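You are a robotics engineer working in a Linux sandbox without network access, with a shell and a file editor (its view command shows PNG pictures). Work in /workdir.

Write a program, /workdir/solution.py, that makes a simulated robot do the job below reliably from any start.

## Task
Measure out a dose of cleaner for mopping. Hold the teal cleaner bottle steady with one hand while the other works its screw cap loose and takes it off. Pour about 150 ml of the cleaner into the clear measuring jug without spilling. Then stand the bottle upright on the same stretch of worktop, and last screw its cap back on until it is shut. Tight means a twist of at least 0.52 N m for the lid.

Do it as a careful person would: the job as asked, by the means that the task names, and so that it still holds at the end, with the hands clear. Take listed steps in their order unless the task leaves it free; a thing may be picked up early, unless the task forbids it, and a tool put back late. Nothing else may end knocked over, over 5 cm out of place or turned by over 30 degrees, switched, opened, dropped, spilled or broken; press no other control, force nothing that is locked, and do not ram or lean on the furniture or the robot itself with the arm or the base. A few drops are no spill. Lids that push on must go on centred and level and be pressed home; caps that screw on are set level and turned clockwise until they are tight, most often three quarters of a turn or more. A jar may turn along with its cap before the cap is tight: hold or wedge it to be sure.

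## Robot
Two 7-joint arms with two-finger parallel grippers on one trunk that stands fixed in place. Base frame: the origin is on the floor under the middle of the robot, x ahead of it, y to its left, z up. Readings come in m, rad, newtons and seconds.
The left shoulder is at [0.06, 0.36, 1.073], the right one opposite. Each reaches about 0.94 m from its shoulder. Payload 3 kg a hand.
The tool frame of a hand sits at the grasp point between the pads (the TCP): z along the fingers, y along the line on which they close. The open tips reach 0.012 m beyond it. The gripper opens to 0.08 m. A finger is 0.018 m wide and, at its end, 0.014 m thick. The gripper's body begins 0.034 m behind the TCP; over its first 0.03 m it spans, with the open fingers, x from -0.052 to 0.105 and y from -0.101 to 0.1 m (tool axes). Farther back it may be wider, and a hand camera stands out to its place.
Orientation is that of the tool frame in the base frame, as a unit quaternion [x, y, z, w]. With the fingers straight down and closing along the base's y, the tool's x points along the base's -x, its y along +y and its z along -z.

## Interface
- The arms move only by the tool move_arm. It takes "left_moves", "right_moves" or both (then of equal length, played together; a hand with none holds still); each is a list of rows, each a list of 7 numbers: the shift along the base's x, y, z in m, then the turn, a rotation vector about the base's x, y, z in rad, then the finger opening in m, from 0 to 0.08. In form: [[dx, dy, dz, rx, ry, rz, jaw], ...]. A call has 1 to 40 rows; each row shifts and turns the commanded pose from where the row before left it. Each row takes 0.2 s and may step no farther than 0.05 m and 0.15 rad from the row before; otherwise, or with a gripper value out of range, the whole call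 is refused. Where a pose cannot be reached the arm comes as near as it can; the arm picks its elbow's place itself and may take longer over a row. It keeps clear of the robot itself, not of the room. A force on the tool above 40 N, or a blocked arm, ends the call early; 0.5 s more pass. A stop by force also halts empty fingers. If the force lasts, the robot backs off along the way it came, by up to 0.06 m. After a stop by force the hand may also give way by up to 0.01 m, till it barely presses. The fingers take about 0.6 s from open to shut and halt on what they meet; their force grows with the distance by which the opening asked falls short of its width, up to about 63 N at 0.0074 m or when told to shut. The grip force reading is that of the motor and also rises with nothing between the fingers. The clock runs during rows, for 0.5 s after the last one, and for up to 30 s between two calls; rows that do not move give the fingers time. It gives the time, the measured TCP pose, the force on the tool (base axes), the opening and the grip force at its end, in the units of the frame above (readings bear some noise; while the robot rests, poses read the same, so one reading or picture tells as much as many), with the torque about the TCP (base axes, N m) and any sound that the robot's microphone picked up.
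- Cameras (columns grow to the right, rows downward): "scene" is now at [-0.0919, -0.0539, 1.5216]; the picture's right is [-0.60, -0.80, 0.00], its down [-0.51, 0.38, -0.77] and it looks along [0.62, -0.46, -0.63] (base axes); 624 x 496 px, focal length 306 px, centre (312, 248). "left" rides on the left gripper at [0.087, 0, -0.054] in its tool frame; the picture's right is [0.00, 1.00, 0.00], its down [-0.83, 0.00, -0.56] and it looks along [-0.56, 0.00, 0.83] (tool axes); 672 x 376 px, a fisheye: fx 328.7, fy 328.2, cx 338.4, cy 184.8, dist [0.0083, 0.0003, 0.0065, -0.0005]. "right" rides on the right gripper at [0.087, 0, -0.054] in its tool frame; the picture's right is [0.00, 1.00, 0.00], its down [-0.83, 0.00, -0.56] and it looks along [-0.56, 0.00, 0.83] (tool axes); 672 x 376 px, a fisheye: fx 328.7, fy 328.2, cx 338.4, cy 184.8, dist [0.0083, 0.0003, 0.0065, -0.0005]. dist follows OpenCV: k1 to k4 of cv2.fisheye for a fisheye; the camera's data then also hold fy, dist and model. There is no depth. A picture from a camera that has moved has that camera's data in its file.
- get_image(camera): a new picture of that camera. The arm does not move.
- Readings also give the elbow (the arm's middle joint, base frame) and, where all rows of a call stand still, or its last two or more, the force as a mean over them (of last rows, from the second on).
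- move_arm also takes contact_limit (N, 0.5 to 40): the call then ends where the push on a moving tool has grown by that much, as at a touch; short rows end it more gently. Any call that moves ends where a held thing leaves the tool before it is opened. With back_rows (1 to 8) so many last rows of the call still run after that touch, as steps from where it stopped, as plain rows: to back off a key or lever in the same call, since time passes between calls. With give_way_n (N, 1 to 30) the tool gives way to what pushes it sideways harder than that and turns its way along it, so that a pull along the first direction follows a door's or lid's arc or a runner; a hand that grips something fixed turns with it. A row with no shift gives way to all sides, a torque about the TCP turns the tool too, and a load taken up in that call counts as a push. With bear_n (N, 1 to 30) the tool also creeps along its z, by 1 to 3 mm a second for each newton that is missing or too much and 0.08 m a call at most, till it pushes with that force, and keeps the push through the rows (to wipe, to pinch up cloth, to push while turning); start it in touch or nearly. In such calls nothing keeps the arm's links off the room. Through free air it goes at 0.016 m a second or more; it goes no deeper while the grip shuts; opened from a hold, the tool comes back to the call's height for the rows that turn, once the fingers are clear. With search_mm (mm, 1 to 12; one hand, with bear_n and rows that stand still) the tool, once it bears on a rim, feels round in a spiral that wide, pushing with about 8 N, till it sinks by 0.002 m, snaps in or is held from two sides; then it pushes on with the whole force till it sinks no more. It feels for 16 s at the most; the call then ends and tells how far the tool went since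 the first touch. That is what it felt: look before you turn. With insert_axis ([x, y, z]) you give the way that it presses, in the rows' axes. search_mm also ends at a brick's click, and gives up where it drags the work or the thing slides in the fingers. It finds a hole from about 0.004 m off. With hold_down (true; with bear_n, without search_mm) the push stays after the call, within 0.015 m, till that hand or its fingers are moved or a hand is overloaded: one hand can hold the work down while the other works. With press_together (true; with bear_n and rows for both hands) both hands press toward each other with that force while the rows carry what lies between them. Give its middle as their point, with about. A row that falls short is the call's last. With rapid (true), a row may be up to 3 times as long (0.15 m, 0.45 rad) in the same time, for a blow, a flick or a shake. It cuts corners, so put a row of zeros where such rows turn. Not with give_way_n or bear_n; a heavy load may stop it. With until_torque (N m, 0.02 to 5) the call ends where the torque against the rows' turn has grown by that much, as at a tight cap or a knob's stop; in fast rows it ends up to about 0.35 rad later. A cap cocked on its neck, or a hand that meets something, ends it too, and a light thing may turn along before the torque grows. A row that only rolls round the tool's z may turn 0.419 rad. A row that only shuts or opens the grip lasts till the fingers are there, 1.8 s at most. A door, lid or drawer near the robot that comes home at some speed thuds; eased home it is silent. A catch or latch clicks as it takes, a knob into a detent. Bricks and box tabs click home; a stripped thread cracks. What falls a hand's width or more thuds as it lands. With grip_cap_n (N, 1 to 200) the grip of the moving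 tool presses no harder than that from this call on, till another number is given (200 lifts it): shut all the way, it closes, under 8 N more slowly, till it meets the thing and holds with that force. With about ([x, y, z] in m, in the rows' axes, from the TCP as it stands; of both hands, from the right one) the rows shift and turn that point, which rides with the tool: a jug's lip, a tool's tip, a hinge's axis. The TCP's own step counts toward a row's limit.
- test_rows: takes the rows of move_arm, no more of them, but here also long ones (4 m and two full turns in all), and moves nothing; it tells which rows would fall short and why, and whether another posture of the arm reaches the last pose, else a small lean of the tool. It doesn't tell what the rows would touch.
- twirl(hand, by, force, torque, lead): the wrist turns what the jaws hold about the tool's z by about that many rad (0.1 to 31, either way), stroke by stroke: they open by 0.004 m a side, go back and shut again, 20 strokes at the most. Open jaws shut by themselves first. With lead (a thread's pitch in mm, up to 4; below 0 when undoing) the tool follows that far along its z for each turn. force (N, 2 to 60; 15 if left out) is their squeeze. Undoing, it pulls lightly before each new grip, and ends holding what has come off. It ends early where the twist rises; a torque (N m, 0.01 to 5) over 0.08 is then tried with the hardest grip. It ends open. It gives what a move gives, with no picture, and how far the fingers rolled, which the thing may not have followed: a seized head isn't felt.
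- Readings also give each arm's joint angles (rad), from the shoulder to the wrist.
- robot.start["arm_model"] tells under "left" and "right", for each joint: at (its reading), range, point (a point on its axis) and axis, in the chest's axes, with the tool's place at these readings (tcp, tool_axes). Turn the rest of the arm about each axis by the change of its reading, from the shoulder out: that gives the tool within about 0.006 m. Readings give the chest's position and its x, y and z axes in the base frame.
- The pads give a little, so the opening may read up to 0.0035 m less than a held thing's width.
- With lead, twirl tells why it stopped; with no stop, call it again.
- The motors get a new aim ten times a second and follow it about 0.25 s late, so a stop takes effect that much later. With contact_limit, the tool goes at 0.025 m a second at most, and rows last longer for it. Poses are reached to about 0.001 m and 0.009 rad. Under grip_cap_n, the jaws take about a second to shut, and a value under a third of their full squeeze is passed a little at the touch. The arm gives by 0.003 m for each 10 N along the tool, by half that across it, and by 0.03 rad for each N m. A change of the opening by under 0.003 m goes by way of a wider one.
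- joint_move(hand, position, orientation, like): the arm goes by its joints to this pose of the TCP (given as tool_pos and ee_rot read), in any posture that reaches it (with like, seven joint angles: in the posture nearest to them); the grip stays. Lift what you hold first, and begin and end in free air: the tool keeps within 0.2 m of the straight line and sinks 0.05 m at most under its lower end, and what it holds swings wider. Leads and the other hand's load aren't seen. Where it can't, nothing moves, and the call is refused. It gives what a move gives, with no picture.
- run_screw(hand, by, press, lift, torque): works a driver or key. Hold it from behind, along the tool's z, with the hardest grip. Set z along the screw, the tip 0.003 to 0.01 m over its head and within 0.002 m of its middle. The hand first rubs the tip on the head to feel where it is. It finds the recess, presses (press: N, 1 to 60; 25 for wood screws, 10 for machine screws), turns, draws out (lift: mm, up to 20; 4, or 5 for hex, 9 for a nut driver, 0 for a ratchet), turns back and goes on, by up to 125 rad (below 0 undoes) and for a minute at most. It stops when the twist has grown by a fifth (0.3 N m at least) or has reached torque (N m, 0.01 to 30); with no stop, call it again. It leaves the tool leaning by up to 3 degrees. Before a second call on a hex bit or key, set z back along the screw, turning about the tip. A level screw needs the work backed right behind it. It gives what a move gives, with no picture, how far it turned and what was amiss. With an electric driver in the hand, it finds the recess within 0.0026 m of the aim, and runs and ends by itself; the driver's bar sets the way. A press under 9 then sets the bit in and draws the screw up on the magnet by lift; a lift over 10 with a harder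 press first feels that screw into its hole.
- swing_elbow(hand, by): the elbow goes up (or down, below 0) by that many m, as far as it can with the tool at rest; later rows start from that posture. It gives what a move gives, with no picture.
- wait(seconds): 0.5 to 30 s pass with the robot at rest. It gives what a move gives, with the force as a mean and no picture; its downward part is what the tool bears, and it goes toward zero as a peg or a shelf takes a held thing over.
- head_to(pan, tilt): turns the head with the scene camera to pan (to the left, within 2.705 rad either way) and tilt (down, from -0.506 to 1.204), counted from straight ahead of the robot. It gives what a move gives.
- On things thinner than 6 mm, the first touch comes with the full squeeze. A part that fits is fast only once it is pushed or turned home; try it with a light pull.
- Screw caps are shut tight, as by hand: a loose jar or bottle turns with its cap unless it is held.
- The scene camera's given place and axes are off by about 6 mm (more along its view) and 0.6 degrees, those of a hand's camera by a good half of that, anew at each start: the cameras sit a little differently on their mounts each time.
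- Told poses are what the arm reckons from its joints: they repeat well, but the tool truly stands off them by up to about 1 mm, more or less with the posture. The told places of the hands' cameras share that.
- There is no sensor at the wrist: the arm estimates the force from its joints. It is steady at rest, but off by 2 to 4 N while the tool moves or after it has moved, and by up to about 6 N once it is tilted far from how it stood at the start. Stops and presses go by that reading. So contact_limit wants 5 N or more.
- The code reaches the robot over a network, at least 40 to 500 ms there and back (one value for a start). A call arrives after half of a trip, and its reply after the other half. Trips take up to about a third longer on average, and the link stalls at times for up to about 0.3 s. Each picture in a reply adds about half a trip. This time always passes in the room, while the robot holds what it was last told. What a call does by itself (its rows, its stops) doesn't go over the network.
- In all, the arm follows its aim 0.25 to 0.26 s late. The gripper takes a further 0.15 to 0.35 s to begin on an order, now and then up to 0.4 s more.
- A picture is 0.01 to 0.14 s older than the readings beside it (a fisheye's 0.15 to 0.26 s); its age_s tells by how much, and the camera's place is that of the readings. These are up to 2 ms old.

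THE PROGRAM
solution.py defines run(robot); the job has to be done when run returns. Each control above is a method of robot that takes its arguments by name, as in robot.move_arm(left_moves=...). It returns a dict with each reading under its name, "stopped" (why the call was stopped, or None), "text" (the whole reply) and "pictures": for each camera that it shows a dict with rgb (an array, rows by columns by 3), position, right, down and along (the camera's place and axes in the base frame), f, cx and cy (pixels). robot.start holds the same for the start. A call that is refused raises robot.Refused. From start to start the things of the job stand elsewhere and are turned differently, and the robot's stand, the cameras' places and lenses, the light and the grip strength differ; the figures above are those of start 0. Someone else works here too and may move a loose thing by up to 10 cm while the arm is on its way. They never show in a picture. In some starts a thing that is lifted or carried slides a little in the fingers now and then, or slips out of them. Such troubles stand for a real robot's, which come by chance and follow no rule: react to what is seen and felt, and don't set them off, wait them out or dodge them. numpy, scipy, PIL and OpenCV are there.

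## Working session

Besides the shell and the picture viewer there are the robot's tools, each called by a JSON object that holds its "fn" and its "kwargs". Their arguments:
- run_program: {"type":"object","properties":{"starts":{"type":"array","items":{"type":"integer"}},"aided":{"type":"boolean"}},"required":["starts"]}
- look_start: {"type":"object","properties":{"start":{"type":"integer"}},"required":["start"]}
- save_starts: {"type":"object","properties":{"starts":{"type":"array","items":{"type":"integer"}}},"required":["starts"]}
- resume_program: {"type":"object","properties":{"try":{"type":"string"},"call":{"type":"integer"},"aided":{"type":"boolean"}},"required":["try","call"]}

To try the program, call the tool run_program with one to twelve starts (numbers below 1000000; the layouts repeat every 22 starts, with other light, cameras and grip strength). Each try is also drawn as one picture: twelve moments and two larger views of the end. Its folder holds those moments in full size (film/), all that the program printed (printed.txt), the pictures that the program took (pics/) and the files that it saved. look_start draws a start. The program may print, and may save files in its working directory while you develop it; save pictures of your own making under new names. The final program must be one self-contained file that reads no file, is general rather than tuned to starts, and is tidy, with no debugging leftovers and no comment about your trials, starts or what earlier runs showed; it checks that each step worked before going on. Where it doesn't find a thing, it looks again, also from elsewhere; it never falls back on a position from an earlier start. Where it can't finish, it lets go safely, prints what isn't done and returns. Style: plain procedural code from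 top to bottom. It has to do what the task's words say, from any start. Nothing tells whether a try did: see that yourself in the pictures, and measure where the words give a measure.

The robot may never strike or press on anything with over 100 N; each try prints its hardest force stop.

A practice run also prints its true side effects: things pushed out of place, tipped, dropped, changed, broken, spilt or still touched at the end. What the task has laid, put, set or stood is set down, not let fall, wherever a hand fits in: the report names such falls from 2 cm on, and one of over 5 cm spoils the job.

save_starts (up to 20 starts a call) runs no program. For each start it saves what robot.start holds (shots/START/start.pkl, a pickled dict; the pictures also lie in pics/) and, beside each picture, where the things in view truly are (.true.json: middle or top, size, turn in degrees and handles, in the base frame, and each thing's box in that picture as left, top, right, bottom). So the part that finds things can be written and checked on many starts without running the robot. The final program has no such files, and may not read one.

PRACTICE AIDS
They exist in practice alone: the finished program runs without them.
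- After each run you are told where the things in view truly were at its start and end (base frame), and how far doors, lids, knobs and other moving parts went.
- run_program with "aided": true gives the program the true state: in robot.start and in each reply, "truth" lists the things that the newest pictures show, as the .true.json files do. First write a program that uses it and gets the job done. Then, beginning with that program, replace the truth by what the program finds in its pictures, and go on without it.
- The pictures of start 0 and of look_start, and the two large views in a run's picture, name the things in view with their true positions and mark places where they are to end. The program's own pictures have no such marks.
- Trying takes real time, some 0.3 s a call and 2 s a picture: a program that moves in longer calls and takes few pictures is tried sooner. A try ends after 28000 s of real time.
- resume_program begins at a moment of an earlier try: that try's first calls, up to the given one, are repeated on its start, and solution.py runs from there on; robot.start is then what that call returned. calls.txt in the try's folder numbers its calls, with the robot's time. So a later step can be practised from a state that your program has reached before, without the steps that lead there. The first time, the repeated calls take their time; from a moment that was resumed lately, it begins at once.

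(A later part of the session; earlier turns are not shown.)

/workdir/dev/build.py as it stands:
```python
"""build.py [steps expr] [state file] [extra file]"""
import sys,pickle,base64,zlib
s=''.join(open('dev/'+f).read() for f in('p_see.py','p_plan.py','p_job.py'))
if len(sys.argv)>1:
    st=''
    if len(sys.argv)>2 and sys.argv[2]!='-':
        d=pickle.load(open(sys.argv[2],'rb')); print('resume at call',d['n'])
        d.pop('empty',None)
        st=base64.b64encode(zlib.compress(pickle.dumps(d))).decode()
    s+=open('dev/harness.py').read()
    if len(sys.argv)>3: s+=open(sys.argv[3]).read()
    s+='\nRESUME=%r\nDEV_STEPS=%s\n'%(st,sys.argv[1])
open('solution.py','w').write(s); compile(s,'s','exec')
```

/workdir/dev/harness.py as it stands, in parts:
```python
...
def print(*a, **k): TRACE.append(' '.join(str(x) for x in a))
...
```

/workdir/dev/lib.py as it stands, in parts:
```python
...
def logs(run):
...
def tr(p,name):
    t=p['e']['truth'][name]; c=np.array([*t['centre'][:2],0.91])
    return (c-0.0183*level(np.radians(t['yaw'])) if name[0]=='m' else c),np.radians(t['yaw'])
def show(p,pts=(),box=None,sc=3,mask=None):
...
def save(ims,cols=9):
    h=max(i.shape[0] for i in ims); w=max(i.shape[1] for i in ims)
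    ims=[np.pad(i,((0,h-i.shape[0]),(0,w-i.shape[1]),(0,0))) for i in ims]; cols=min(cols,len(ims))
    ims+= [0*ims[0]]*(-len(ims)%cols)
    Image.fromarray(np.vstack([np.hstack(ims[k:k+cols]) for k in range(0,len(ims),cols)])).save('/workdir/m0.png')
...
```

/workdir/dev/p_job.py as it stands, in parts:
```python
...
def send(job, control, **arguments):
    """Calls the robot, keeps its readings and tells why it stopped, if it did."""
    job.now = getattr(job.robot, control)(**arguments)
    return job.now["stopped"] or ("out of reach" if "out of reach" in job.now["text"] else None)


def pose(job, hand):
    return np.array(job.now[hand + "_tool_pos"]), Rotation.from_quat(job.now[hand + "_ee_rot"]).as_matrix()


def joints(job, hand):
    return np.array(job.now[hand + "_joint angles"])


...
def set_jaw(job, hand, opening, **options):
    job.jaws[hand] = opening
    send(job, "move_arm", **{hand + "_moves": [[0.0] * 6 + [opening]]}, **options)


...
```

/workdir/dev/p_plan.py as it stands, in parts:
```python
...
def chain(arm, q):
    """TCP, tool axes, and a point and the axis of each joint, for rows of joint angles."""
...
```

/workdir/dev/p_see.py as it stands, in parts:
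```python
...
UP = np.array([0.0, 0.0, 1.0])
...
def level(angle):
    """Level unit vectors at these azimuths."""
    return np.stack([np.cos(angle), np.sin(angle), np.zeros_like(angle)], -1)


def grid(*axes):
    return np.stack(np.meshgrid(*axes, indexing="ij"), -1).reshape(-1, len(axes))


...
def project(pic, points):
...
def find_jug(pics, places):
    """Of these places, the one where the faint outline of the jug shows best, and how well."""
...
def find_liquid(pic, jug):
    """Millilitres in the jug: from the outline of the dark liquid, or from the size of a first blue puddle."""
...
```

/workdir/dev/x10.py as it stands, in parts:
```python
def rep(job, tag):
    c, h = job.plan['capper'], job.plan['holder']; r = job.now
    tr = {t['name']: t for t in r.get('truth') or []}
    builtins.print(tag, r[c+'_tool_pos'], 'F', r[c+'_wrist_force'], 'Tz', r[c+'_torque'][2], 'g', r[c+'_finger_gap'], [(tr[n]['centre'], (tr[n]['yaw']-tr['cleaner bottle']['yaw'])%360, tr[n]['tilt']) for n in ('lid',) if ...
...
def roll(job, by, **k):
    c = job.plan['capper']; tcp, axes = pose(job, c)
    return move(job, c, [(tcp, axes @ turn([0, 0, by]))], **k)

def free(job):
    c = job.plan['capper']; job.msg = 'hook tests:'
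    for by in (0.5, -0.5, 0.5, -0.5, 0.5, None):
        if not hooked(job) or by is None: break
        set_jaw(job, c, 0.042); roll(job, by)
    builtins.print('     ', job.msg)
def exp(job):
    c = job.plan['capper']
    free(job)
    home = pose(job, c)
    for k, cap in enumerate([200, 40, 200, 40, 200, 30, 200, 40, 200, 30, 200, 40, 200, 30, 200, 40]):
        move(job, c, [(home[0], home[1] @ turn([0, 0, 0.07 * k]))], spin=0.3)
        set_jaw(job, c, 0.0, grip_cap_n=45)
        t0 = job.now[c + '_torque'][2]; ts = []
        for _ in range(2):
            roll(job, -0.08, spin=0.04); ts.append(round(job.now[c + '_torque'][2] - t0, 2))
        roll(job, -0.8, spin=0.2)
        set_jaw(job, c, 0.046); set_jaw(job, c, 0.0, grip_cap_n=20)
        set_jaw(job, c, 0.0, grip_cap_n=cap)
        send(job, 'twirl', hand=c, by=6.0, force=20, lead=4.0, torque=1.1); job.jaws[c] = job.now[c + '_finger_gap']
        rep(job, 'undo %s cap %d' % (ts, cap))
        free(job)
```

```bash
cd /workdir; cut -c1-300 runs/028_start209/trace.txt | sed "s/('stopped', 'the twist at the wrist rose to the torque asked for')/TIGHT/" | sed -n 1,66p
```

```text
#122 move_arm set_jaw<hooked<free<exp t305.5 r [0.611, 0.0329, 1.1528] F [3.8, 4.5, -1.0] Tz 0.09 g 0.0455  |c [0.61  0.031 1.034] y-174 t1 |l [0.61  0.029 1.15 ] y-88 t1 |m [ 0.645 -0.191  0.982] y36 t0
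#123 move_arm set_jaw<hooked<free<exp t307.2 r [0.6109, 0.0352, 1.1526] F [0.9, 6.5, -1.2] Tz 0.01 g 0.0601  |c [0.61  0.028 1.035] y-174 t2 |l [0.608 0.024 1.15 ] y-88 t2
#124 move_arm set_jaw<free<exp t308.6 r [0.6113, 0.0333, 1.1527] F [2.5, 2.3, -1.0] Tz 0.07 g 0.0419  |c [0.611 0.032 1.034] y-174 t1 |l [0.61  0.031 1.15 ] y-87 t1
#125 move_arm roll<free<exp t310.7 r [0.6111, 0.0322, 1.1525] F [1.0, 0.7, 0.2] Tz -0.02 g 0.0419  |c [0.612 0.033 1.034] y-174 t0 |l [0.612 0.032 1.15 ] y-87 t0
#126 move_arm set_jaw<hooked<free<exp t311.7 r [0.6112, 0.0322, 1.1525] F [0.6, 0.3, 0.1] Tz -0.03 g 0.0459 
#127 move_arm set_jaw<hooked<free<exp t312.8 r [0.6112, 0.0322, 1.1524] F [0.7, 0.4, 0.3] Tz -0.03 g 0.0601 
#128 move_arm exp t313.8 r [0.6112, 0.0322, 1.1524] F [1.1, 0.4, -0.1] Tz -0.03 g 0.0601 
#129 move_arm set_jaw<exp t316.8 r [0.6115, 0.0323, 1.1525] F [0.7, 2.0, -1.0] Tz -0.02 g 0.0386  |c [0.611 0.032 1.034] y-174 t0 |l [0.611 0.032 1.15 ] y-87 t0
#130 move_arm roll<exp t318.3 r [0.6111, 0.0327, 1.1526] F [-0.7, 2.6, -0.1] Tz -0.94 g 0.0383  |c [0.611 0.033 1.034] y-172 t0 |l [0.611 0.032 1.15 ] y-85 t0
#131 move_arm roll<exp t319.5 r [0.611, 0.0327, 1.1527] F [-0.3, 2.8, 0.3] Tz -0.92 g 0.0383  |l [0.611 0.032 1.15 ] y-81 t0
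#132 move_arm roll<exp t321.4 r [0.6113, 0.0323, 1.1531] F [0.6, 2.4, 0.9] Tz -0.05 g 0.0383  |c [0.612 0.032 1.034] y-174 t0 |l [0.612 0.032 1.15 ] y-33 t0
#133 move_arm set_jaw<exp t322.6 r [0.6104, 0.0333, 1.153] F [-1.0, 4.5, 0.6] Tz 0.0 g 0.0462  |c [0.612 0.031 1.034] y-174 t1 |l [0.612 0.029 1.15 ] y-33 t1
#134 move_arm set_jaw<exp t324.2 r [0.6109, 0.0322, 1.1531] F [0.8, 1.8, 1.9] Tz 0.19 g 0.0386  |c [0.611 0.032 1.034] y-174 t0 |l [0.611 0.031 1.15 ] y-33 t0
#135 move_arm set_jaw<exp t325.6 r [0.611, 0.0319, 1.1531] F [-0.8, 1.0, -1.9] Tz 0.18 g 0.0383  |l [0.611 0.031 1.15 ] y-33 t1
#136 twirl exp t354.6 r [0.6114, 0.0284, 1.1558] F [-0.1, 0.7, -0.1] Tz 0.0 g 0.0584 TIGHT ('fingers rolled', '2.513') ('strokes', '3')  |c [0.612 0.033 1.034] y-173 t0 |l [0.612 0.033 1.15 ] y-86 t0
#137 move_arm set_jaw<hooked<free<exp t355.8 r [0.6114, 0.0284, 1.1557] F [0.1, 0.6, 0.1] Tz 0.01 g 0.0455 
#138 move_arm set_jaw<hooked<free<exp t356.9 r [0.6115, 0.0284, 1.1556] F [-0.1, 0.0, 0.1] Tz 0.0 g 0.0594 
#139 move_arm exp t359.3 r [0.611, 0.0329, 1.1521] F [-0.3, 1.1, -0.8] Tz -0.11 g 0.0594 
#140 move_arm set_jaw<exp t361.5 r [0.6115, 0.0329, 1.1524] F [1.1, 1.3, -0.2] Tz -0.13 g 0.0389  |c [0.612 0.032 1.034] y-173 t0 |l [0.612 0.032 1.15 ] y-86 t0
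#141 move_arm roll<exp t362.7 r [0.6115, 0.033, 1.1525] F [-0.1, 3.9, -1.0] Tz -1.04 g 0.0389  |c [0.612 0.033 1.034] y-172 t0 |l [0.612 0.032 1.15 ] y-84 t0
#142 move_arm roll<exp t364.0 r [0.6115, 0.0328, 1.1525] F [-0.7, 3.5, -1.4] Tz -1.0 g 0.0389  |l [0.612 0.032 1.15 ] y-79 t0
#143 move_arm roll<exp t365.6 r [0.6114, 0.033, 1.1532] F [2.1, 0.0, 1.5] Tz 0.02 g 0.0389  |c [0.612 0.033 1.034] y-173 t0 |l [0.612 0.032 1.15 ] y-32 t0
#144 move_arm set_jaw<exp t367.2 r [0.6116, 0.0327, 1.1522] F [0.0, 1.5, 0.0] Tz 0.05 g 0.0459  |l [0.612 0.033 1.15 ] y-32 t0
#145 move_arm set_jaw<exp t368.8 r [0.6116, 0.0329, 1.1523] F [-1.0, 2.4, 0.4] Tz 0.07 g 0.0393  |l [0.612 0.032 1.15 ] y-32 t0
#146 move_arm set_jaw<exp t370.1 r [0.6116, 0.033, 1.1523] F [-1.0, 2.4, 0.7] Tz 0.06 g 0.0389 
#147 twirl exp t398.2 r [0.6126, 0.0337, 1.153] F [3.0, 3.0, -1.1] Tz 0.0 g 0.0591 TIGHT ('fingers rolled', '1.518') ('strokes', '3')  |c [0.611 0.031 1.036] y-175 t4 |l [0.604 0.029 1.151] y-88 t4
#148 move_arm set_jaw<hooked<free<exp t400.4 r [0.6115, 0.0327, 1.153] F [-0.9, 0.5, -1.4] Tz -0.03 g 0.0459  |c [0.613 0.032 1.035] y-174 t2 |l [0.609 0.032 1.151] y-87 t2
#149 move_arm set_jaw<hooked<free<exp t401.7 r [0.6115, 0.0327, 1.153] F [-0.9, 0.3, -1.5] Tz -0.04 g 0.0604 
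#150 move_arm exp t404.6 r [0.6117, 0.032, 1.1512] F [-0.1, 0.6, -1.1] Tz -0.02 g 0.0604 
#151 move_arm set_jaw<exp t406.7 r [0.6118, 0.0316, 1.1511] F [-0.3, 0.7, -0.3] Tz -0.01 g 0.0393  |c [0.614 0.033 1.035] y-174 t1 |l [0.611 0.033 1.15 ] y-87 t1
#152 move_arm roll<exp t408.0 r [0.6122, 0.0318, 1.151] F [2.1, 1.0, -1.5] Tz -0.93 g 0.0389  |c [0.613 0.034 1.035] y-172 t1 |l [0.611 0.033 1.15 ] y-85 t1
#153 move_arm roll<exp t409.2 r [0.6119, 0.0325, 1.151] F [1.9, 2.2, 0.0] Tz -0.9 g 0.0389  |c [0.613 0.033 1.034] y-172 t1 |l [0.612 0.032 1.15 ] y-85 t1
#154 move_arm roll<exp t410.9 r [0.6123, 0.0327, 1.1517] F [3.1, 2.8, -0.7] Tz -0.11 g 0.0383  |c [0.613 0.032 1.034] y-174 t0 |l [0.612 0.032 1.15 ] y-44 t0
#155 move_arm set_jaw<exp t412.1 r [0.612, 0.0324, 1.1516] F [0.3, 1.9, -0.7] Tz -0.11 g 0.0462  |c [0.614 0.033 1.034] y-174 t0 |l [0.613 0.033 1.15 ] y-44 t0
#156 move_arm set_jaw<exp t413.7 r [0.6118, 0.0323, 1.1516] F [-0.3, 1.7, -0.7] Tz -0.13 g 0.0386  |c [0.614 0.032 1.034] y-174 t0 |l [0.613 0.032 1.15 ] y-44 t0
#157 move_arm set_jaw<exp t415.0 r [0.6118, 0.0325, 1.1516] F [-0.3, 2.6, -0.2] Tz -0.09 g 0.038 
#158 twirl exp t473.5 r [0.6149, 0.0327, 1.152] F [-0.1, 1.1, -0.9] Tz 0.07 g 0.0587 TIGHT ('fingers rolled', '5.411') ('strokes', '6')  |c [0.615 0.033 1.034] y-174 t0 |l [0.615 0.033 1.15 ] y-87 t0
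#159 move_arm set_jaw<hooked<free<exp t475.2 r [0.615, 0.0327, 1.1519] F [0.7, 1.2, -0.9] Tz 0.06 g 0.0459 
#160 move_arm set_jaw<hooked<free<exp t476.5 r [0.6151, 0.0327, 1.1518] F [0.5, 1.8, -0.3] Tz 0.07 g 0.0601 
#161 move_arm exp t479.1 r [0.6124, 0.0314, 1.1524] F [-0.3, 1.2, 0.0] Tz 0.05 g 0.0601  |l [0.615 0.034 1.15 ] y-87 t0
#162 move_arm set_jaw<exp t481.4 r [0.6124, 0.0311, 1.1527] F [2.3, 2.1, 0.6] Tz -0.01 g 0.0383  |c [0.614 0.033 1.034] y-174 t1 |l [0.613 0.032 1.15 ] y-87 t1
#163 move_arm roll<exp t482.7 r [0.6125, 0.0312, 1.1527] F [0.9, 1.4, 0.5] Tz 0.02 g 0.0383 
#164 move_arm roll<exp t483.9 r [0.6125, 0.0312, 1.1527] F [1.4, 1.8, 1.4] Tz 0.04 g 0.0383  |c [0.614 0.032 1.034] y-174 t1
#165 move_arm roll<exp t484.7 r [0.6127, 0.0313, 1.1527] F [1.6, 1.3, 0.3] Tz 0.08 g 0.0383  |l [0.613 0.032 1.15 ] y-87 t0
#166 move_arm set_jaw<exp t486.8 r [0.6135, 0.0316, 1.1527] F [0.4, 1.0, 0.1] Tz -0.05 g 0.0462  |c [0.615 0.033 1.034] y-174 t0 |l [0.615 0.033 1.15 ] y-87 t0
#167 move_arm set_jaw<exp t488.4 r [0.6137, 0.0314, 1.1528] F [0.1, 0.8, 0.4] Tz -0.06 g 0.0386  |l [0.614 0.033 1.15 ] y-87 t0
#168 move_arm set_jaw<exp t489.8 r [0.6134, 0.0314, 1.1529] F [1.3, 1.4, -1.2] Tz -0.09 g 0.0383 
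#169 twirl exp t509.4 r [0.6178, 0.0323, 1.1545] F [0.6, 2.1, -1.4] Tz 0.06 g 0.0587 TIGHT ('fingers rolled', '2.897') ('strokes', '3')  |c [0.616 0.033 1.034] y-174 t0 |l [0.617 0.034 1.15 ] y-87 t0
#170 move_arm set_jaw<hooked<free<exp t510.6 r [0.617, 0.0324, 1.1543] F [-0.5, 0.8, 0.0] Tz 0.03 g 0.0469 
#171 move_arm set_jaw<hooked<free<exp t511.9 r [0.6171, 0.0324, 1.1543] F [0.0, 0.6, -0.7] Tz 0.02 g 0.0597 
#172 move_arm exp t514.8 r [0.6125, 0.031, 1.152] F [0.1, 1.0, -1.2] Tz 0.08 g 0.0597  |c [0.617 0.033 1.034] y-174 t0
#173 move_arm set_jaw<exp t517.7 r [0.6137, 0.031, 1.1519] F [1.6, 0.1, -1.4] Tz 0.06 g 0.0383  |c [0.616 0.033 1.035] y-174 t1 |l [0.614 0.033 1.15 ] y-87 t1
#174 move_arm roll<exp t518.9 r [0.6138, 0.0311, 1.1519] F [2.4, 0.8, -0.5] Tz 0.03 g 0.0383 
#175 move_arm roll<exp t520.4 r [0.6137, 0.03, 1.1522] F [2.0, 3.4, -0.3] Tz 0.06 g 0.0383  |c [0.615 0.032 1.034] y-174 t1 |l [0.614 0.032 1.15 ] y-87 t1
#176 move_arm roll<exp t521.3 r [0.6138, 0.03, 1.1522] F [2.6, 1.5, 0.9] Tz 0.0 g 0.0383  |c [0.616 0.032 1.034] y-174 t1
#177 move_arm set_jaw<exp t522.5 r [0.613, 0.0291, 1.1507] F [1.1, 0.1, -1.7] Tz 0.0 g 0.0465  |c [0.616 0.033 1.034] y-174 t1 |l [0.615 0.034 1.15 ] y-87 t1
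#178 move_arm set_jaw<exp t524.4 r [0.6133, 0.0293, 1.151] F [1.2, 0.0, -0.2] Tz -0.07 g 0.0386  |c [0.616 0.033 1.035] y-174 t1 |l [0.613 0.033 1.15 ] y-87 t1
#179 move_arm set_jaw<exp t525.7 r [0.6136, 0.0295, 1.1511] F [0.2, 2.2, 0.2] Tz -0.13 g 0.0383  |l [0.614 0.034 1.15 ] y-87 t1
#180 twirl exp t543.9 r [0.6131, 0.0286, 1.153] F [-0.8, 1.3, 0.3] Tz -0.08 g 0.0587 TIGHT ('fingers rolled', '1.536') ('strokes', '3')  |c [0.617 0.033 1.035] y-174 t1 |l [0.614 0.033 1.15 ] y-87 t1
#181 move_arm set_jaw<hooked<free<exp t545.0 r [0.6132, 0.0286, 1.153] F [-1.0, 1.6, 0.7] Tz -0.1 g 0.0455 
#182 move_arm set_jaw<hooked<free<exp t546.2 r [0.6134, 0.0286, 1.1529] F [-1.0, 2.4, 0.2] Tz -0.09 g 0.0597 
#183 move_arm exp t547.4 r [0.6118, 0.031, 1.1521] F [-0.8, 1.9, -0.9] Tz -0.1 g 0.0597 
#184 move_arm set_jaw<exp t549.5 r [0.6122, 0.0307, 1.1524] F [1.3, 0.4, -1.3] Tz -0.08 g 0.0386  |c [0.616 0.033 1.035] y-174 t2 |l [0.613 0.033 1.15 ] y-87 t2
#185 move_arm roll<exp t550.8 r [0.6127, 0.0308, 1.1524] F [2.5, 0.7, -0.4] Tz -0.18 g 0.0386 
#186 move_arm roll<exp t552.2 r [0.6126, 0.0297, 1.1522] F [1.6, 1.9, 0.5] Tz -0.19 g 0.0386  |l [0.613 0.032 1.15 ] y-87 t1
#187 move_arm roll<exp t553.0 r [0.6127, 0.0295, 1.1522] F [1.3, 3.1, -0.3] Tz -0.12 g 0.0386  |c [0.616 0.032 1.035] y-174 t2
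```

```bash
cd /workdir; python3 - <<'E'
s=open('dev/x10.py').read().split('def exp')[0]
s+='''
def exp(job):
    c = job.plan['capper']; h = job.plan['holder']
    free(job)
    for k, tq in enumerate([0.6, 0.75, 0.9, 0.6, 0.75, 0.9, 0.6, 0.75, 0.9, None]):
        want = job.cap_joints[6] - joints(job, c)[6]
        sign = np.sign(chain(job.arms[c], joints(job, c)[None])[3][0, 6] @ pose(job, c)[1][:, 2])
        for _ in range(2): roll(job, sign * want / 2, spin=0.3)
        set_jaw(job, c, 0.0, grip_cap_n=45)
        t0 = job.now[c + '_torque'][2]; ts = []
        for _ in range(4):
            roll(job, -0.03, spin=0.015); ts.append(round(job.now[c + '_torque'][2] - t0, 2))
        builtins.print('   undo', ts, 'holder gap', job.now[h + '_finger_gap'])
        if tq is None: break
        roll(job, -0.9, spin=0.2)
        free(job)
        set_jaw(job, c, 0.0, grip_cap_n=20)
        set_jaw(job, c, 0.0, grip_cap_n=200)
        send(job, 'twirl', hand=c, by=6.0, force=20, lead=4.0, torque=tq); job.jaws[c] = job.now[c + '_finger_gap']
        rep(job, 'asked %.2f' % tq)
        free(job)
'''
open('dev/x11.py','w').write(s)
E
python3 dev/build.py '[exp]' runs/026_start209/state_screw_cap_on.pkl dev/x11.py
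```

```text
resume at call 121
```

{"fn": "resume_program", "kwargs": {"try": "026_start209", "call": 121, "aided": true}}

```text
start 209: the program ran to its end; ended at 716 s after 160 calls; force stops 0; side effects: floor cleaner is still touched; floor cleaner/cap is still touched; picture: runs/029_start209/film.png
truly, at the start (base frame, m): cleaner bottle middle [0.701, 0.341, 1.034], turned -177.0 degrees; measuring jug middle [0.66, -0.18, 0.982], turned 36.0 degrees; left tea point worktop top [0.838, 0.072, 0.91], turned -90.0 degrees; lid middle [0.701, 0.341, 1.149], turned -177.0 degrees
truly, at the end (base frame, m): cleaner bottle middle [0.614, 0.034, 1.034], turned -172.0 degrees; measuring jug middle [0.66, -0.18, 0.982], turned 36.0 degrees; left tea point worktop top [0.838, 0.072, 0.91], turned -90.0 degrees; lid middle [0.614, 0.033, 1.15], turned -82.0 degrees; kettle switch middle [0.821, 0.135, 0.948], turned to 0.0 degrees (shut 0.0, open 14.0); kettle lid middle [0.919, 0.187, 1.125], turned to -0.0 degrees (shut 0.0, open 82.0); kettle middle [0.918, 0.159, 1.024], turned -90.0 degrees; kettle base middle [0.918, 0.19, 0.921], turned -90.0 degrees; kitchen roll middle [0.938, -0.148, 1.025], turned -180.0 degrees
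truly, parts that move: kettle switch turns from 0 (shut) to 14 (open) degrees: 0 at the start, 0 to 0 on the way, 0 at the end; kettle lid turns from 0 (shut) to 82 (open) degrees: -0 at the start, -0 to -0 on the way, -0 at the end
      hook tests: 2.3 0.1
   undo [-0.31, -0.71, -0.81, -0.75] holder gap 0.0581
      hook tests: 0.7
asked 0.60 [0.6102, 0.032, 1.153] F [0.8, -0.4, -0.3] Tz -0.08 g 0.0799 [([0.611, 0.032, 1.15], 98.0, 0)] the twist at the wrist rose to the torque asked for 0.541 
      hook tests: 0.0
   undo [-0.43, -0.63, -0.55, -0.53] holder gap 0.0578
      hook tests: 1.1 0.1
asked 0.75 [0.6106, 0.0322, 1.1514] F [-0.6, 1.2, -2.7] Tz -0.07 g 0.0597 [([0.612, 0.033, 1.15], 95.0, 0)] the twist at the wrist rose to the torque asked for 0.838 
      hook tests: 0.1
   undo [-0.36, -0.82, -0.86, -0.65] holder gap 0.0578
      hook tests: 0.1
asked 0.90 [0.6145, 0.0313, 1.1524] F [0.0, 1.0, -0.4] Tz -0.02 g 0.0584 [([0.613, 0.033, 1.15], 87.0, 0)] the twist at the wrist rose to the torque asked for 5.428 
      hook tests: 0.9 0.3
   undo [-0.45, -0.85, -0.94, -0.93] holder gap 0.0578
      hook tests: 1.7 0.1
asked 0.60 [0.6137, 0.0307, 1.1514] F [0.2, 1.4, -0.6] Tz -0.04 g 0.0587 [([0.616, 0.033, 1.15], 96.0, 1)] the twist at the wrist rose to the torque asked for 0.192 
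      hook tests: 0.1
   undo [-0.44, -0.76, -0.66, -0.52] holder gap 0.0574
      hook tests: 0.2
asked 0.75 [0.6134, 0.0307, 1.1504] F [1.0, 0.9, -0.9] Tz 0.03 g 0.0587 [([0.615, 0.033, 1.15], 95.0, 0)] the twist at the wrist rose to the torque asked for 0.192 
      hook tests: 0.2
   undo [-0.42, -0.79, -0.77, -0.62] holder gap 0.0574
      hook tests: 0.2
asked 0.90 [0.6127, 0.0322, 1.1518] F [0.6, 0.7, -0.5] Tz -0.03 g 0.0581 [([0.618, 0.033, 1.15], 87.0, 1)] the twist at the wrist rose to the torque asked for 2.409 
      hook tests: 0.0
   undo [-0.41, -0.74, -0.92, -0.98] holder gap 0.0574
      hook tests: 0.2
asked 0.60 [0.6129, 0.0317, 1.1517] F [-0.2, -0.2, -0.4] Tz -0.11 g 0.0597 [([0.614, 0.033, 1.15], 97.0, 0)] the twist at the wrist rose to the torque asked for 0.017 
      hook tests: 0.2
   undo [-0.37, -0.6, -0.65, -0.45] holder gap 0.0574
      hook tests: 0.4
asked 0.75 [0.6133, 0.0316, 1.1514] F [-1.0, 0.9, -1.2] Tz -0.03 g 0.0587 [([0.615, 0.033, 1.15], 95.0, 0)] the twist at the wrist rose to the torque asked for 0.681 
      hook tests: 0.2
   undo [-0.35, -0.74, -0.79, -0.65] holder gap 0.0574
      hook tests: 0.2
asked 0.90 [0.6133, 0.0328, 1.1524] F [0.9, 2.0, -0.8] Tz 0.02 g 0.0587 [([0.617, 0.033, 1.15], 87.0, 1)] the twist at the wrist rose to the torque asked for 2.409 
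      hook tests: 0.0
   undo [-0.41, -0.82, -0.9, -0.79] holder gap 0.0574
ml [] |
```

```bash
cd /workdir; cat > dev/v3.py <<'E'
exec(open('/workdir/dev/lib.py').read())
ims=[]
for run,ns in (('026_start207',(67,73,79)),('026_start208',(65,68,71))):
    L=logs(run)
    for n in ns:
        p=L[n]; jug=p['e']['room']['jug']; u=project(p,jug+0.04*UP).astype(int)
        print(n,jug,tr(p,'measuring jug')[0] if 'measuring jug' in p['e']['truth'] else None,find_liquid(p,jug),p.get('dbg'))
        ring=jug+0.05*level(np.linspace(0,6.28,30))
        ims.append(show(p,[ring],(max(u[0]-130,0),max(u[1]-130,0),u[0]+130,u[1]+100),2))
save(ims,3)
E
python3 dev/v3.py
```

```text
67 [ 0.6325 -0.0758  0.9076] [ 0.6315 -0.0716  0.91  ] 20.88433734939759 None
73 [ 0.6325 -0.0758  0.9076] [ 0.6315 -0.0716  0.91  ] 93.41134434679739 (array([ 0.6392, -0.0702,  0.9164]), np.float64(0.012835657645147084))
79 [ 0.6325 -0.0758  0.9076] [ 0.6315 -0.0716  0.91  ] 150.8586226799179 (array([ 0.6386, -0.0709,  0.9152]), np.float64(0.020509801903015202))
65 [ 0.7365 -0.0974  0.9126] [ 0.7378 -0.0988  0.91  ] 14.76867469879518 None
68 [ 0.7365 -0.0974  0.9126] [ 0.7378 -0.0988  0.91  ] 20.88433734939759 None
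71 [ 0.7365 -0.0974  0.9126] [ 0.7378 -0.0988  0.91  ] 117.60213176795136 (array([ 0.7344, -0.1025,  0.9156]), np.float64(0.016086826330995983))
```

View /workdir/m0.png

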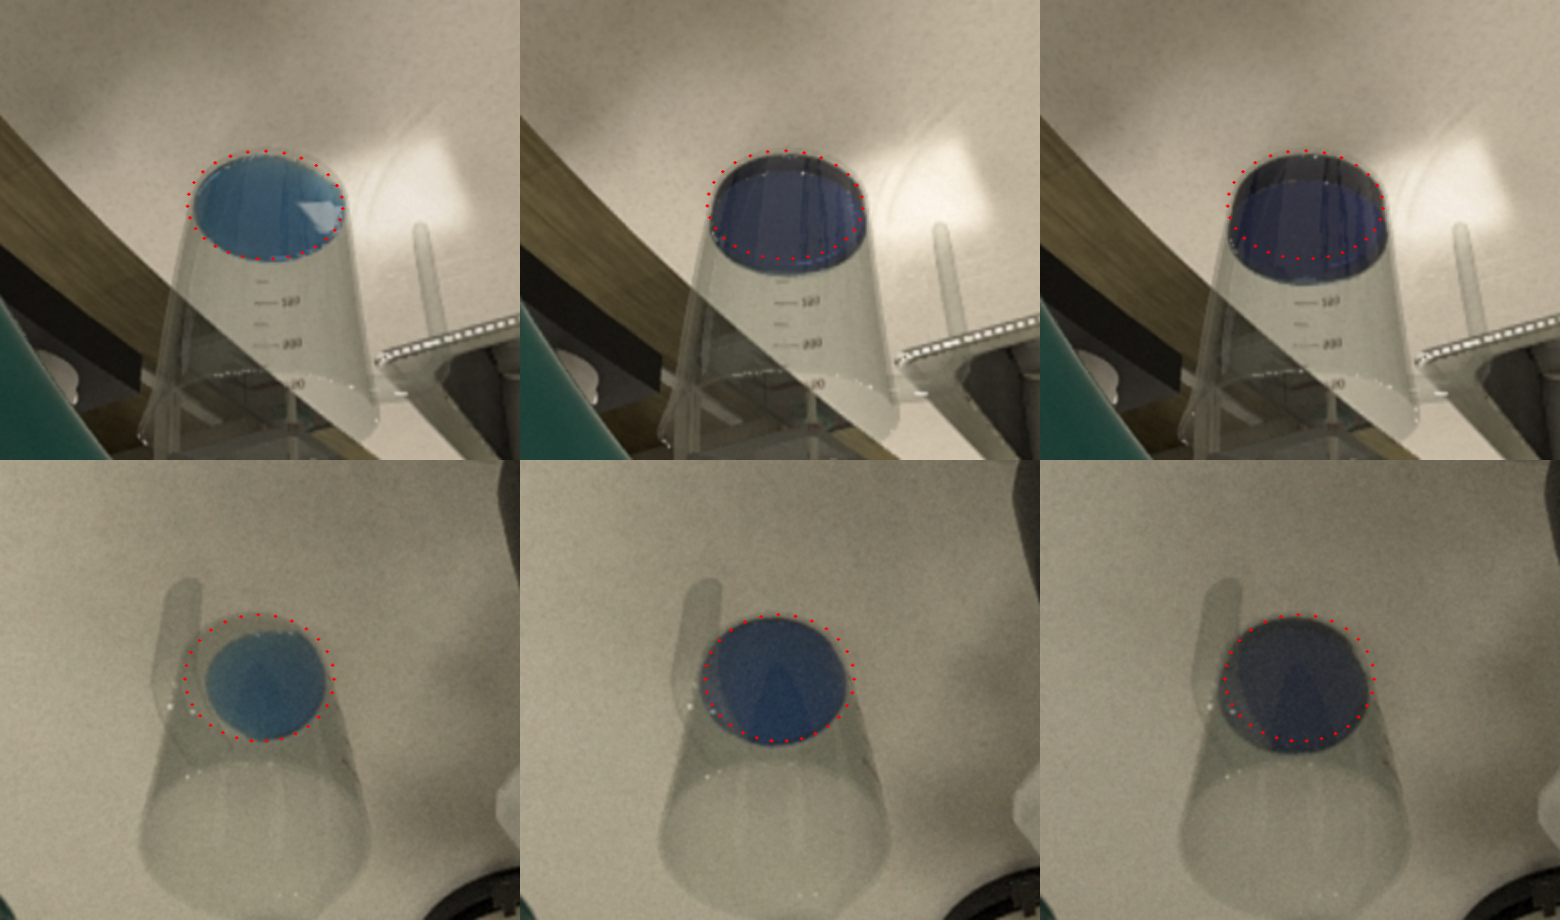

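```bash
cd /workdir; cat > dev/j3.py <<'E'
exec(open('/workdir/dev/lib.py').read())
rng=np.random.default_rng(0); R=[]
for run in sorted(sum([glob.glob(f'runs/{r}*/log.pkl') for r in sys.argv[1:]],[])):
    name=run.split('/')[1]; L=logs(name); first=None; o=name
    for n,p in L.items():
        w=p['e']['who']
        if w.startswith(('prepare_pour','carry_to_jug','pour<')) and p['e']['cam']!='scene':
            first=p['e']['room']['jug'] if first is None else first
            near,wide=(first+grid(*[np.arange(-far,far+0.001,0.005)]*2,[0]) for far in (0.01,0.12))
            here=find_jug([p],near)[1]; j,best,rival=find_jug([p],wide)
            fake=[find_jug([p],near+rng.uniform(0.035,0.1)*level(rng.uniform(0,6.3)))[1] for _ in range(6)]
            R.append((name,n,w[:4],here,best,np.linalg.norm(j-first),max(fake),np.mean(fake)))
            o+=' %s%d/%d/%d'%(w[1],100*here,100*best,100*max(fake))+('!' if np.linalg.norm(j-first)>0.02 else '')
    print(o,flush=True)
E
(OMP_NUM_THREADS=1 python3 dev/j3.py 024 > /tmp/a.txt & OMP_NUM_THREADS=1 python3 dev/j3.py 026 > /tmp/b.txt; wait); cat /tmp/a.txt /tmp/b.txt | cut -c1-260
```

```text
024_start105 r91/91/27 a91/91/30 a90/90/26 a90/90/38 o90/90/32 o90/90/40 o90/90/34 o90/90/24 o90/90/26 o90/90/27 o91/91/30 o90/90/34 o90/90/39 o90/90/29
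024_start106 r89/89/37 a90/90/40 a90/90/44 a90/90/31 o90/90/42 o90/90/28 o91/91/27 o92/92/34 o90/90/46 o88/88/35 o90/90/43 o91/91/28 o89/89/38
024_start108
024_start109 r87/87/28 a87/87/36 a87/87/36 a86/86/31 o87/87/19 o88/88/20 o88/88/35 o87/87/19 o88/88/25 o88/88/17 o88/88/19 o88/88/39 o87/87/34
024_start110 r78/78/26 a78/78/25 a77/77/25 a74/74/26 o77/77/24 o76/76/27 o76/76/28 o76/76/47 o76/76/41 o76/76/27 o75/75/28 o74/74/23 o73/73/26
024_start111 r62/62/40 a57/57/50 a63/63/25 a63/63/47 o56/56/48 o58/58/33 o61/61/36 o60/60/35 o60/45/26! o51/53/35! o51/45/33! o50/50/39 o51/51/44
024_start112 r96/96/37 r97/97/31 a97/97/27 a96/96/43 a95/95/32 o97/97/26 o95/95/23 o95/95/22 o95/95/30 o95/95/25 o97/97/29 o94/94/16 o95/95/33 o94/94/22
024_start113 r79/79/40 a82/82/41 a82/82/26 a82/82/23 o81/81/37 o82/82/40 o79/79/39 o82/82/33 o83/83/39 o80/80/28 o79/79/38 o75/75/49 o79/79/38
024_start114 r95/95/33 a95/95/19 a95/95/18 r95/95/34 a94/94/19 a94/94/37 a94/94/34 o95/95/26 o94/94/36 o94/94/37 r94/94/29 a94/94/28 a94/94/10 a94/94/34 o93/93/41 o94/94/37 o93/93/37 o90/90/35 o93/93/19 r92/92/41 r90/90/15 a92/92/38 a92/92/30 a92/92/20 o90/90/
024_start120 r88/88/17 a89/89/24 a90/90/27 a89/89/24 o89/89/10 o89/89/21 o89/89/25 o89/89/44 o89/89/27 o89/89/34 o89/89/29 o89/89/22
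024_start126 r90/90/28 a90/90/25 a90/90/27 a90/90/37 o89/89/35 o90/90/37 o90/90/29 o90/90/33 o90/90/25 o91/91/36 o88/88/44 o89/89/42 o88/88/31
024_start99 r84/84/32 a86/86/33 a84/84/32 a83/83/22 o83/83/26 o82/82/37 o85/85/35 o84/84/37 o83/83/25 o81/81/27 o78/78/32 o78/78/35 o80/80/33
026_start108 r90/90/33 a90/90/31 a93/93/32 r91/91/34 a90/90/34 a92/92/35 a91/91/20 o92/92/27 o91/91/26 o90/90/39 o92/92/31 o90/90/32 o91/91/34 r91/91/35 a90/90/36 a93/93/33 a92/92/40 o86/86/37 o90/90/37 o91/91/29
026_start201 r86/86/30 a85/85/29 a87/87/36 a87/87/22 o86/86/35 r86/86/30 a86/86/36 a86/86/28 a86/86/31 o86/86/30 o86/86/34 o86/86/39 o85/85/37 o84/84/30 o84/84/28 o84/84/37 o84/84/31
026_start202 r95/95/21 a93/93/29 a95/95/32 a93/93/19 o93/93/36 o93/93/43 o93/93/30 o92/92/20 o92/92/21 o89/89/26 o92/92/35 o79/79/20 o90/90/28
026_start203 r87/87/36 a88/88/36 a86/86/43 a83/83/47 o84/84/44 o83/83/26 o86/86/35 o84/84/41 o84/84/36 o85/85/35 o83/83/34 o82/82/33 o82/82/36
026_start204 r80/80/37 a81/81/32 a81/81/32 a80/80/30 o81/81/35 o80/80/37 o80/80/35 o80/80/36 o79/79/43 o71/71/43 o64/64/30 o68/61/37 o67/59/37
026_start205 r55/55/36 a53/53/38 a57/57/41 a54/54/35 o54/54/27 o57/57/17 o58/58/27 o54/54/29 o61/61/29 o46/42/25! o47/47/33 o49/51/22 o51/52/37
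026_start206 r91/91/15 a93/93/27 a91/91/28 a91/91/34 o92/92/25 o93/93/28 o92/92/29 o92/92/33 o91/91/22 o91/91/37 o91/91/29 o92/92/22 o91/91/27
026_start207 r62/62/30 a62/62/34 a61/61/34 a62/62/33 o62/62/24 o61/61/33 o63/63/29 o61/61/30 o64/64/33 o47/47/39 o47/40/33! o43/41/28! o42/52/31 r68/68/35 r49/46/29 a44/44/25 a41/44/35 a46/46/28 o48/47/25
026_start208 r90/90/22 a90/90/25 a90/90/29 a90/90/26 o89/89/43 o90/90/22 o90/90/17 o91/91/25 o90/90/20 o89/89/26 o90/90/31 o89/89/32 o90/90/25
026_start209 r83/83/28 a89/89/25 r91/91/28 a91/91/23 a87/87/25 a90/90/23 o92/92/34 o89/89/23 o89/89/21 o90/90/29 o90/90/34 o89/89/22 o90/90/22 o88/88/32 o90/90/29
026_start210 r89/89/49 a84/84/49 a85/85/45 a86/86/38 o85/85/33 o87/87/31 o85/85/32 o86/86/31 o84/84/41 o82/82/45 o84/84/43 o85/85/36 o85/85/38
026_start211 r83/83/34 a83/83/33 a83/83/32 a83/83/28 o82/82/26 o83/83/31 o83/83/31 o83/83/26 o73/73/31 o73/73/30 o73/73/31 o73/73/33 o74/74/40
```

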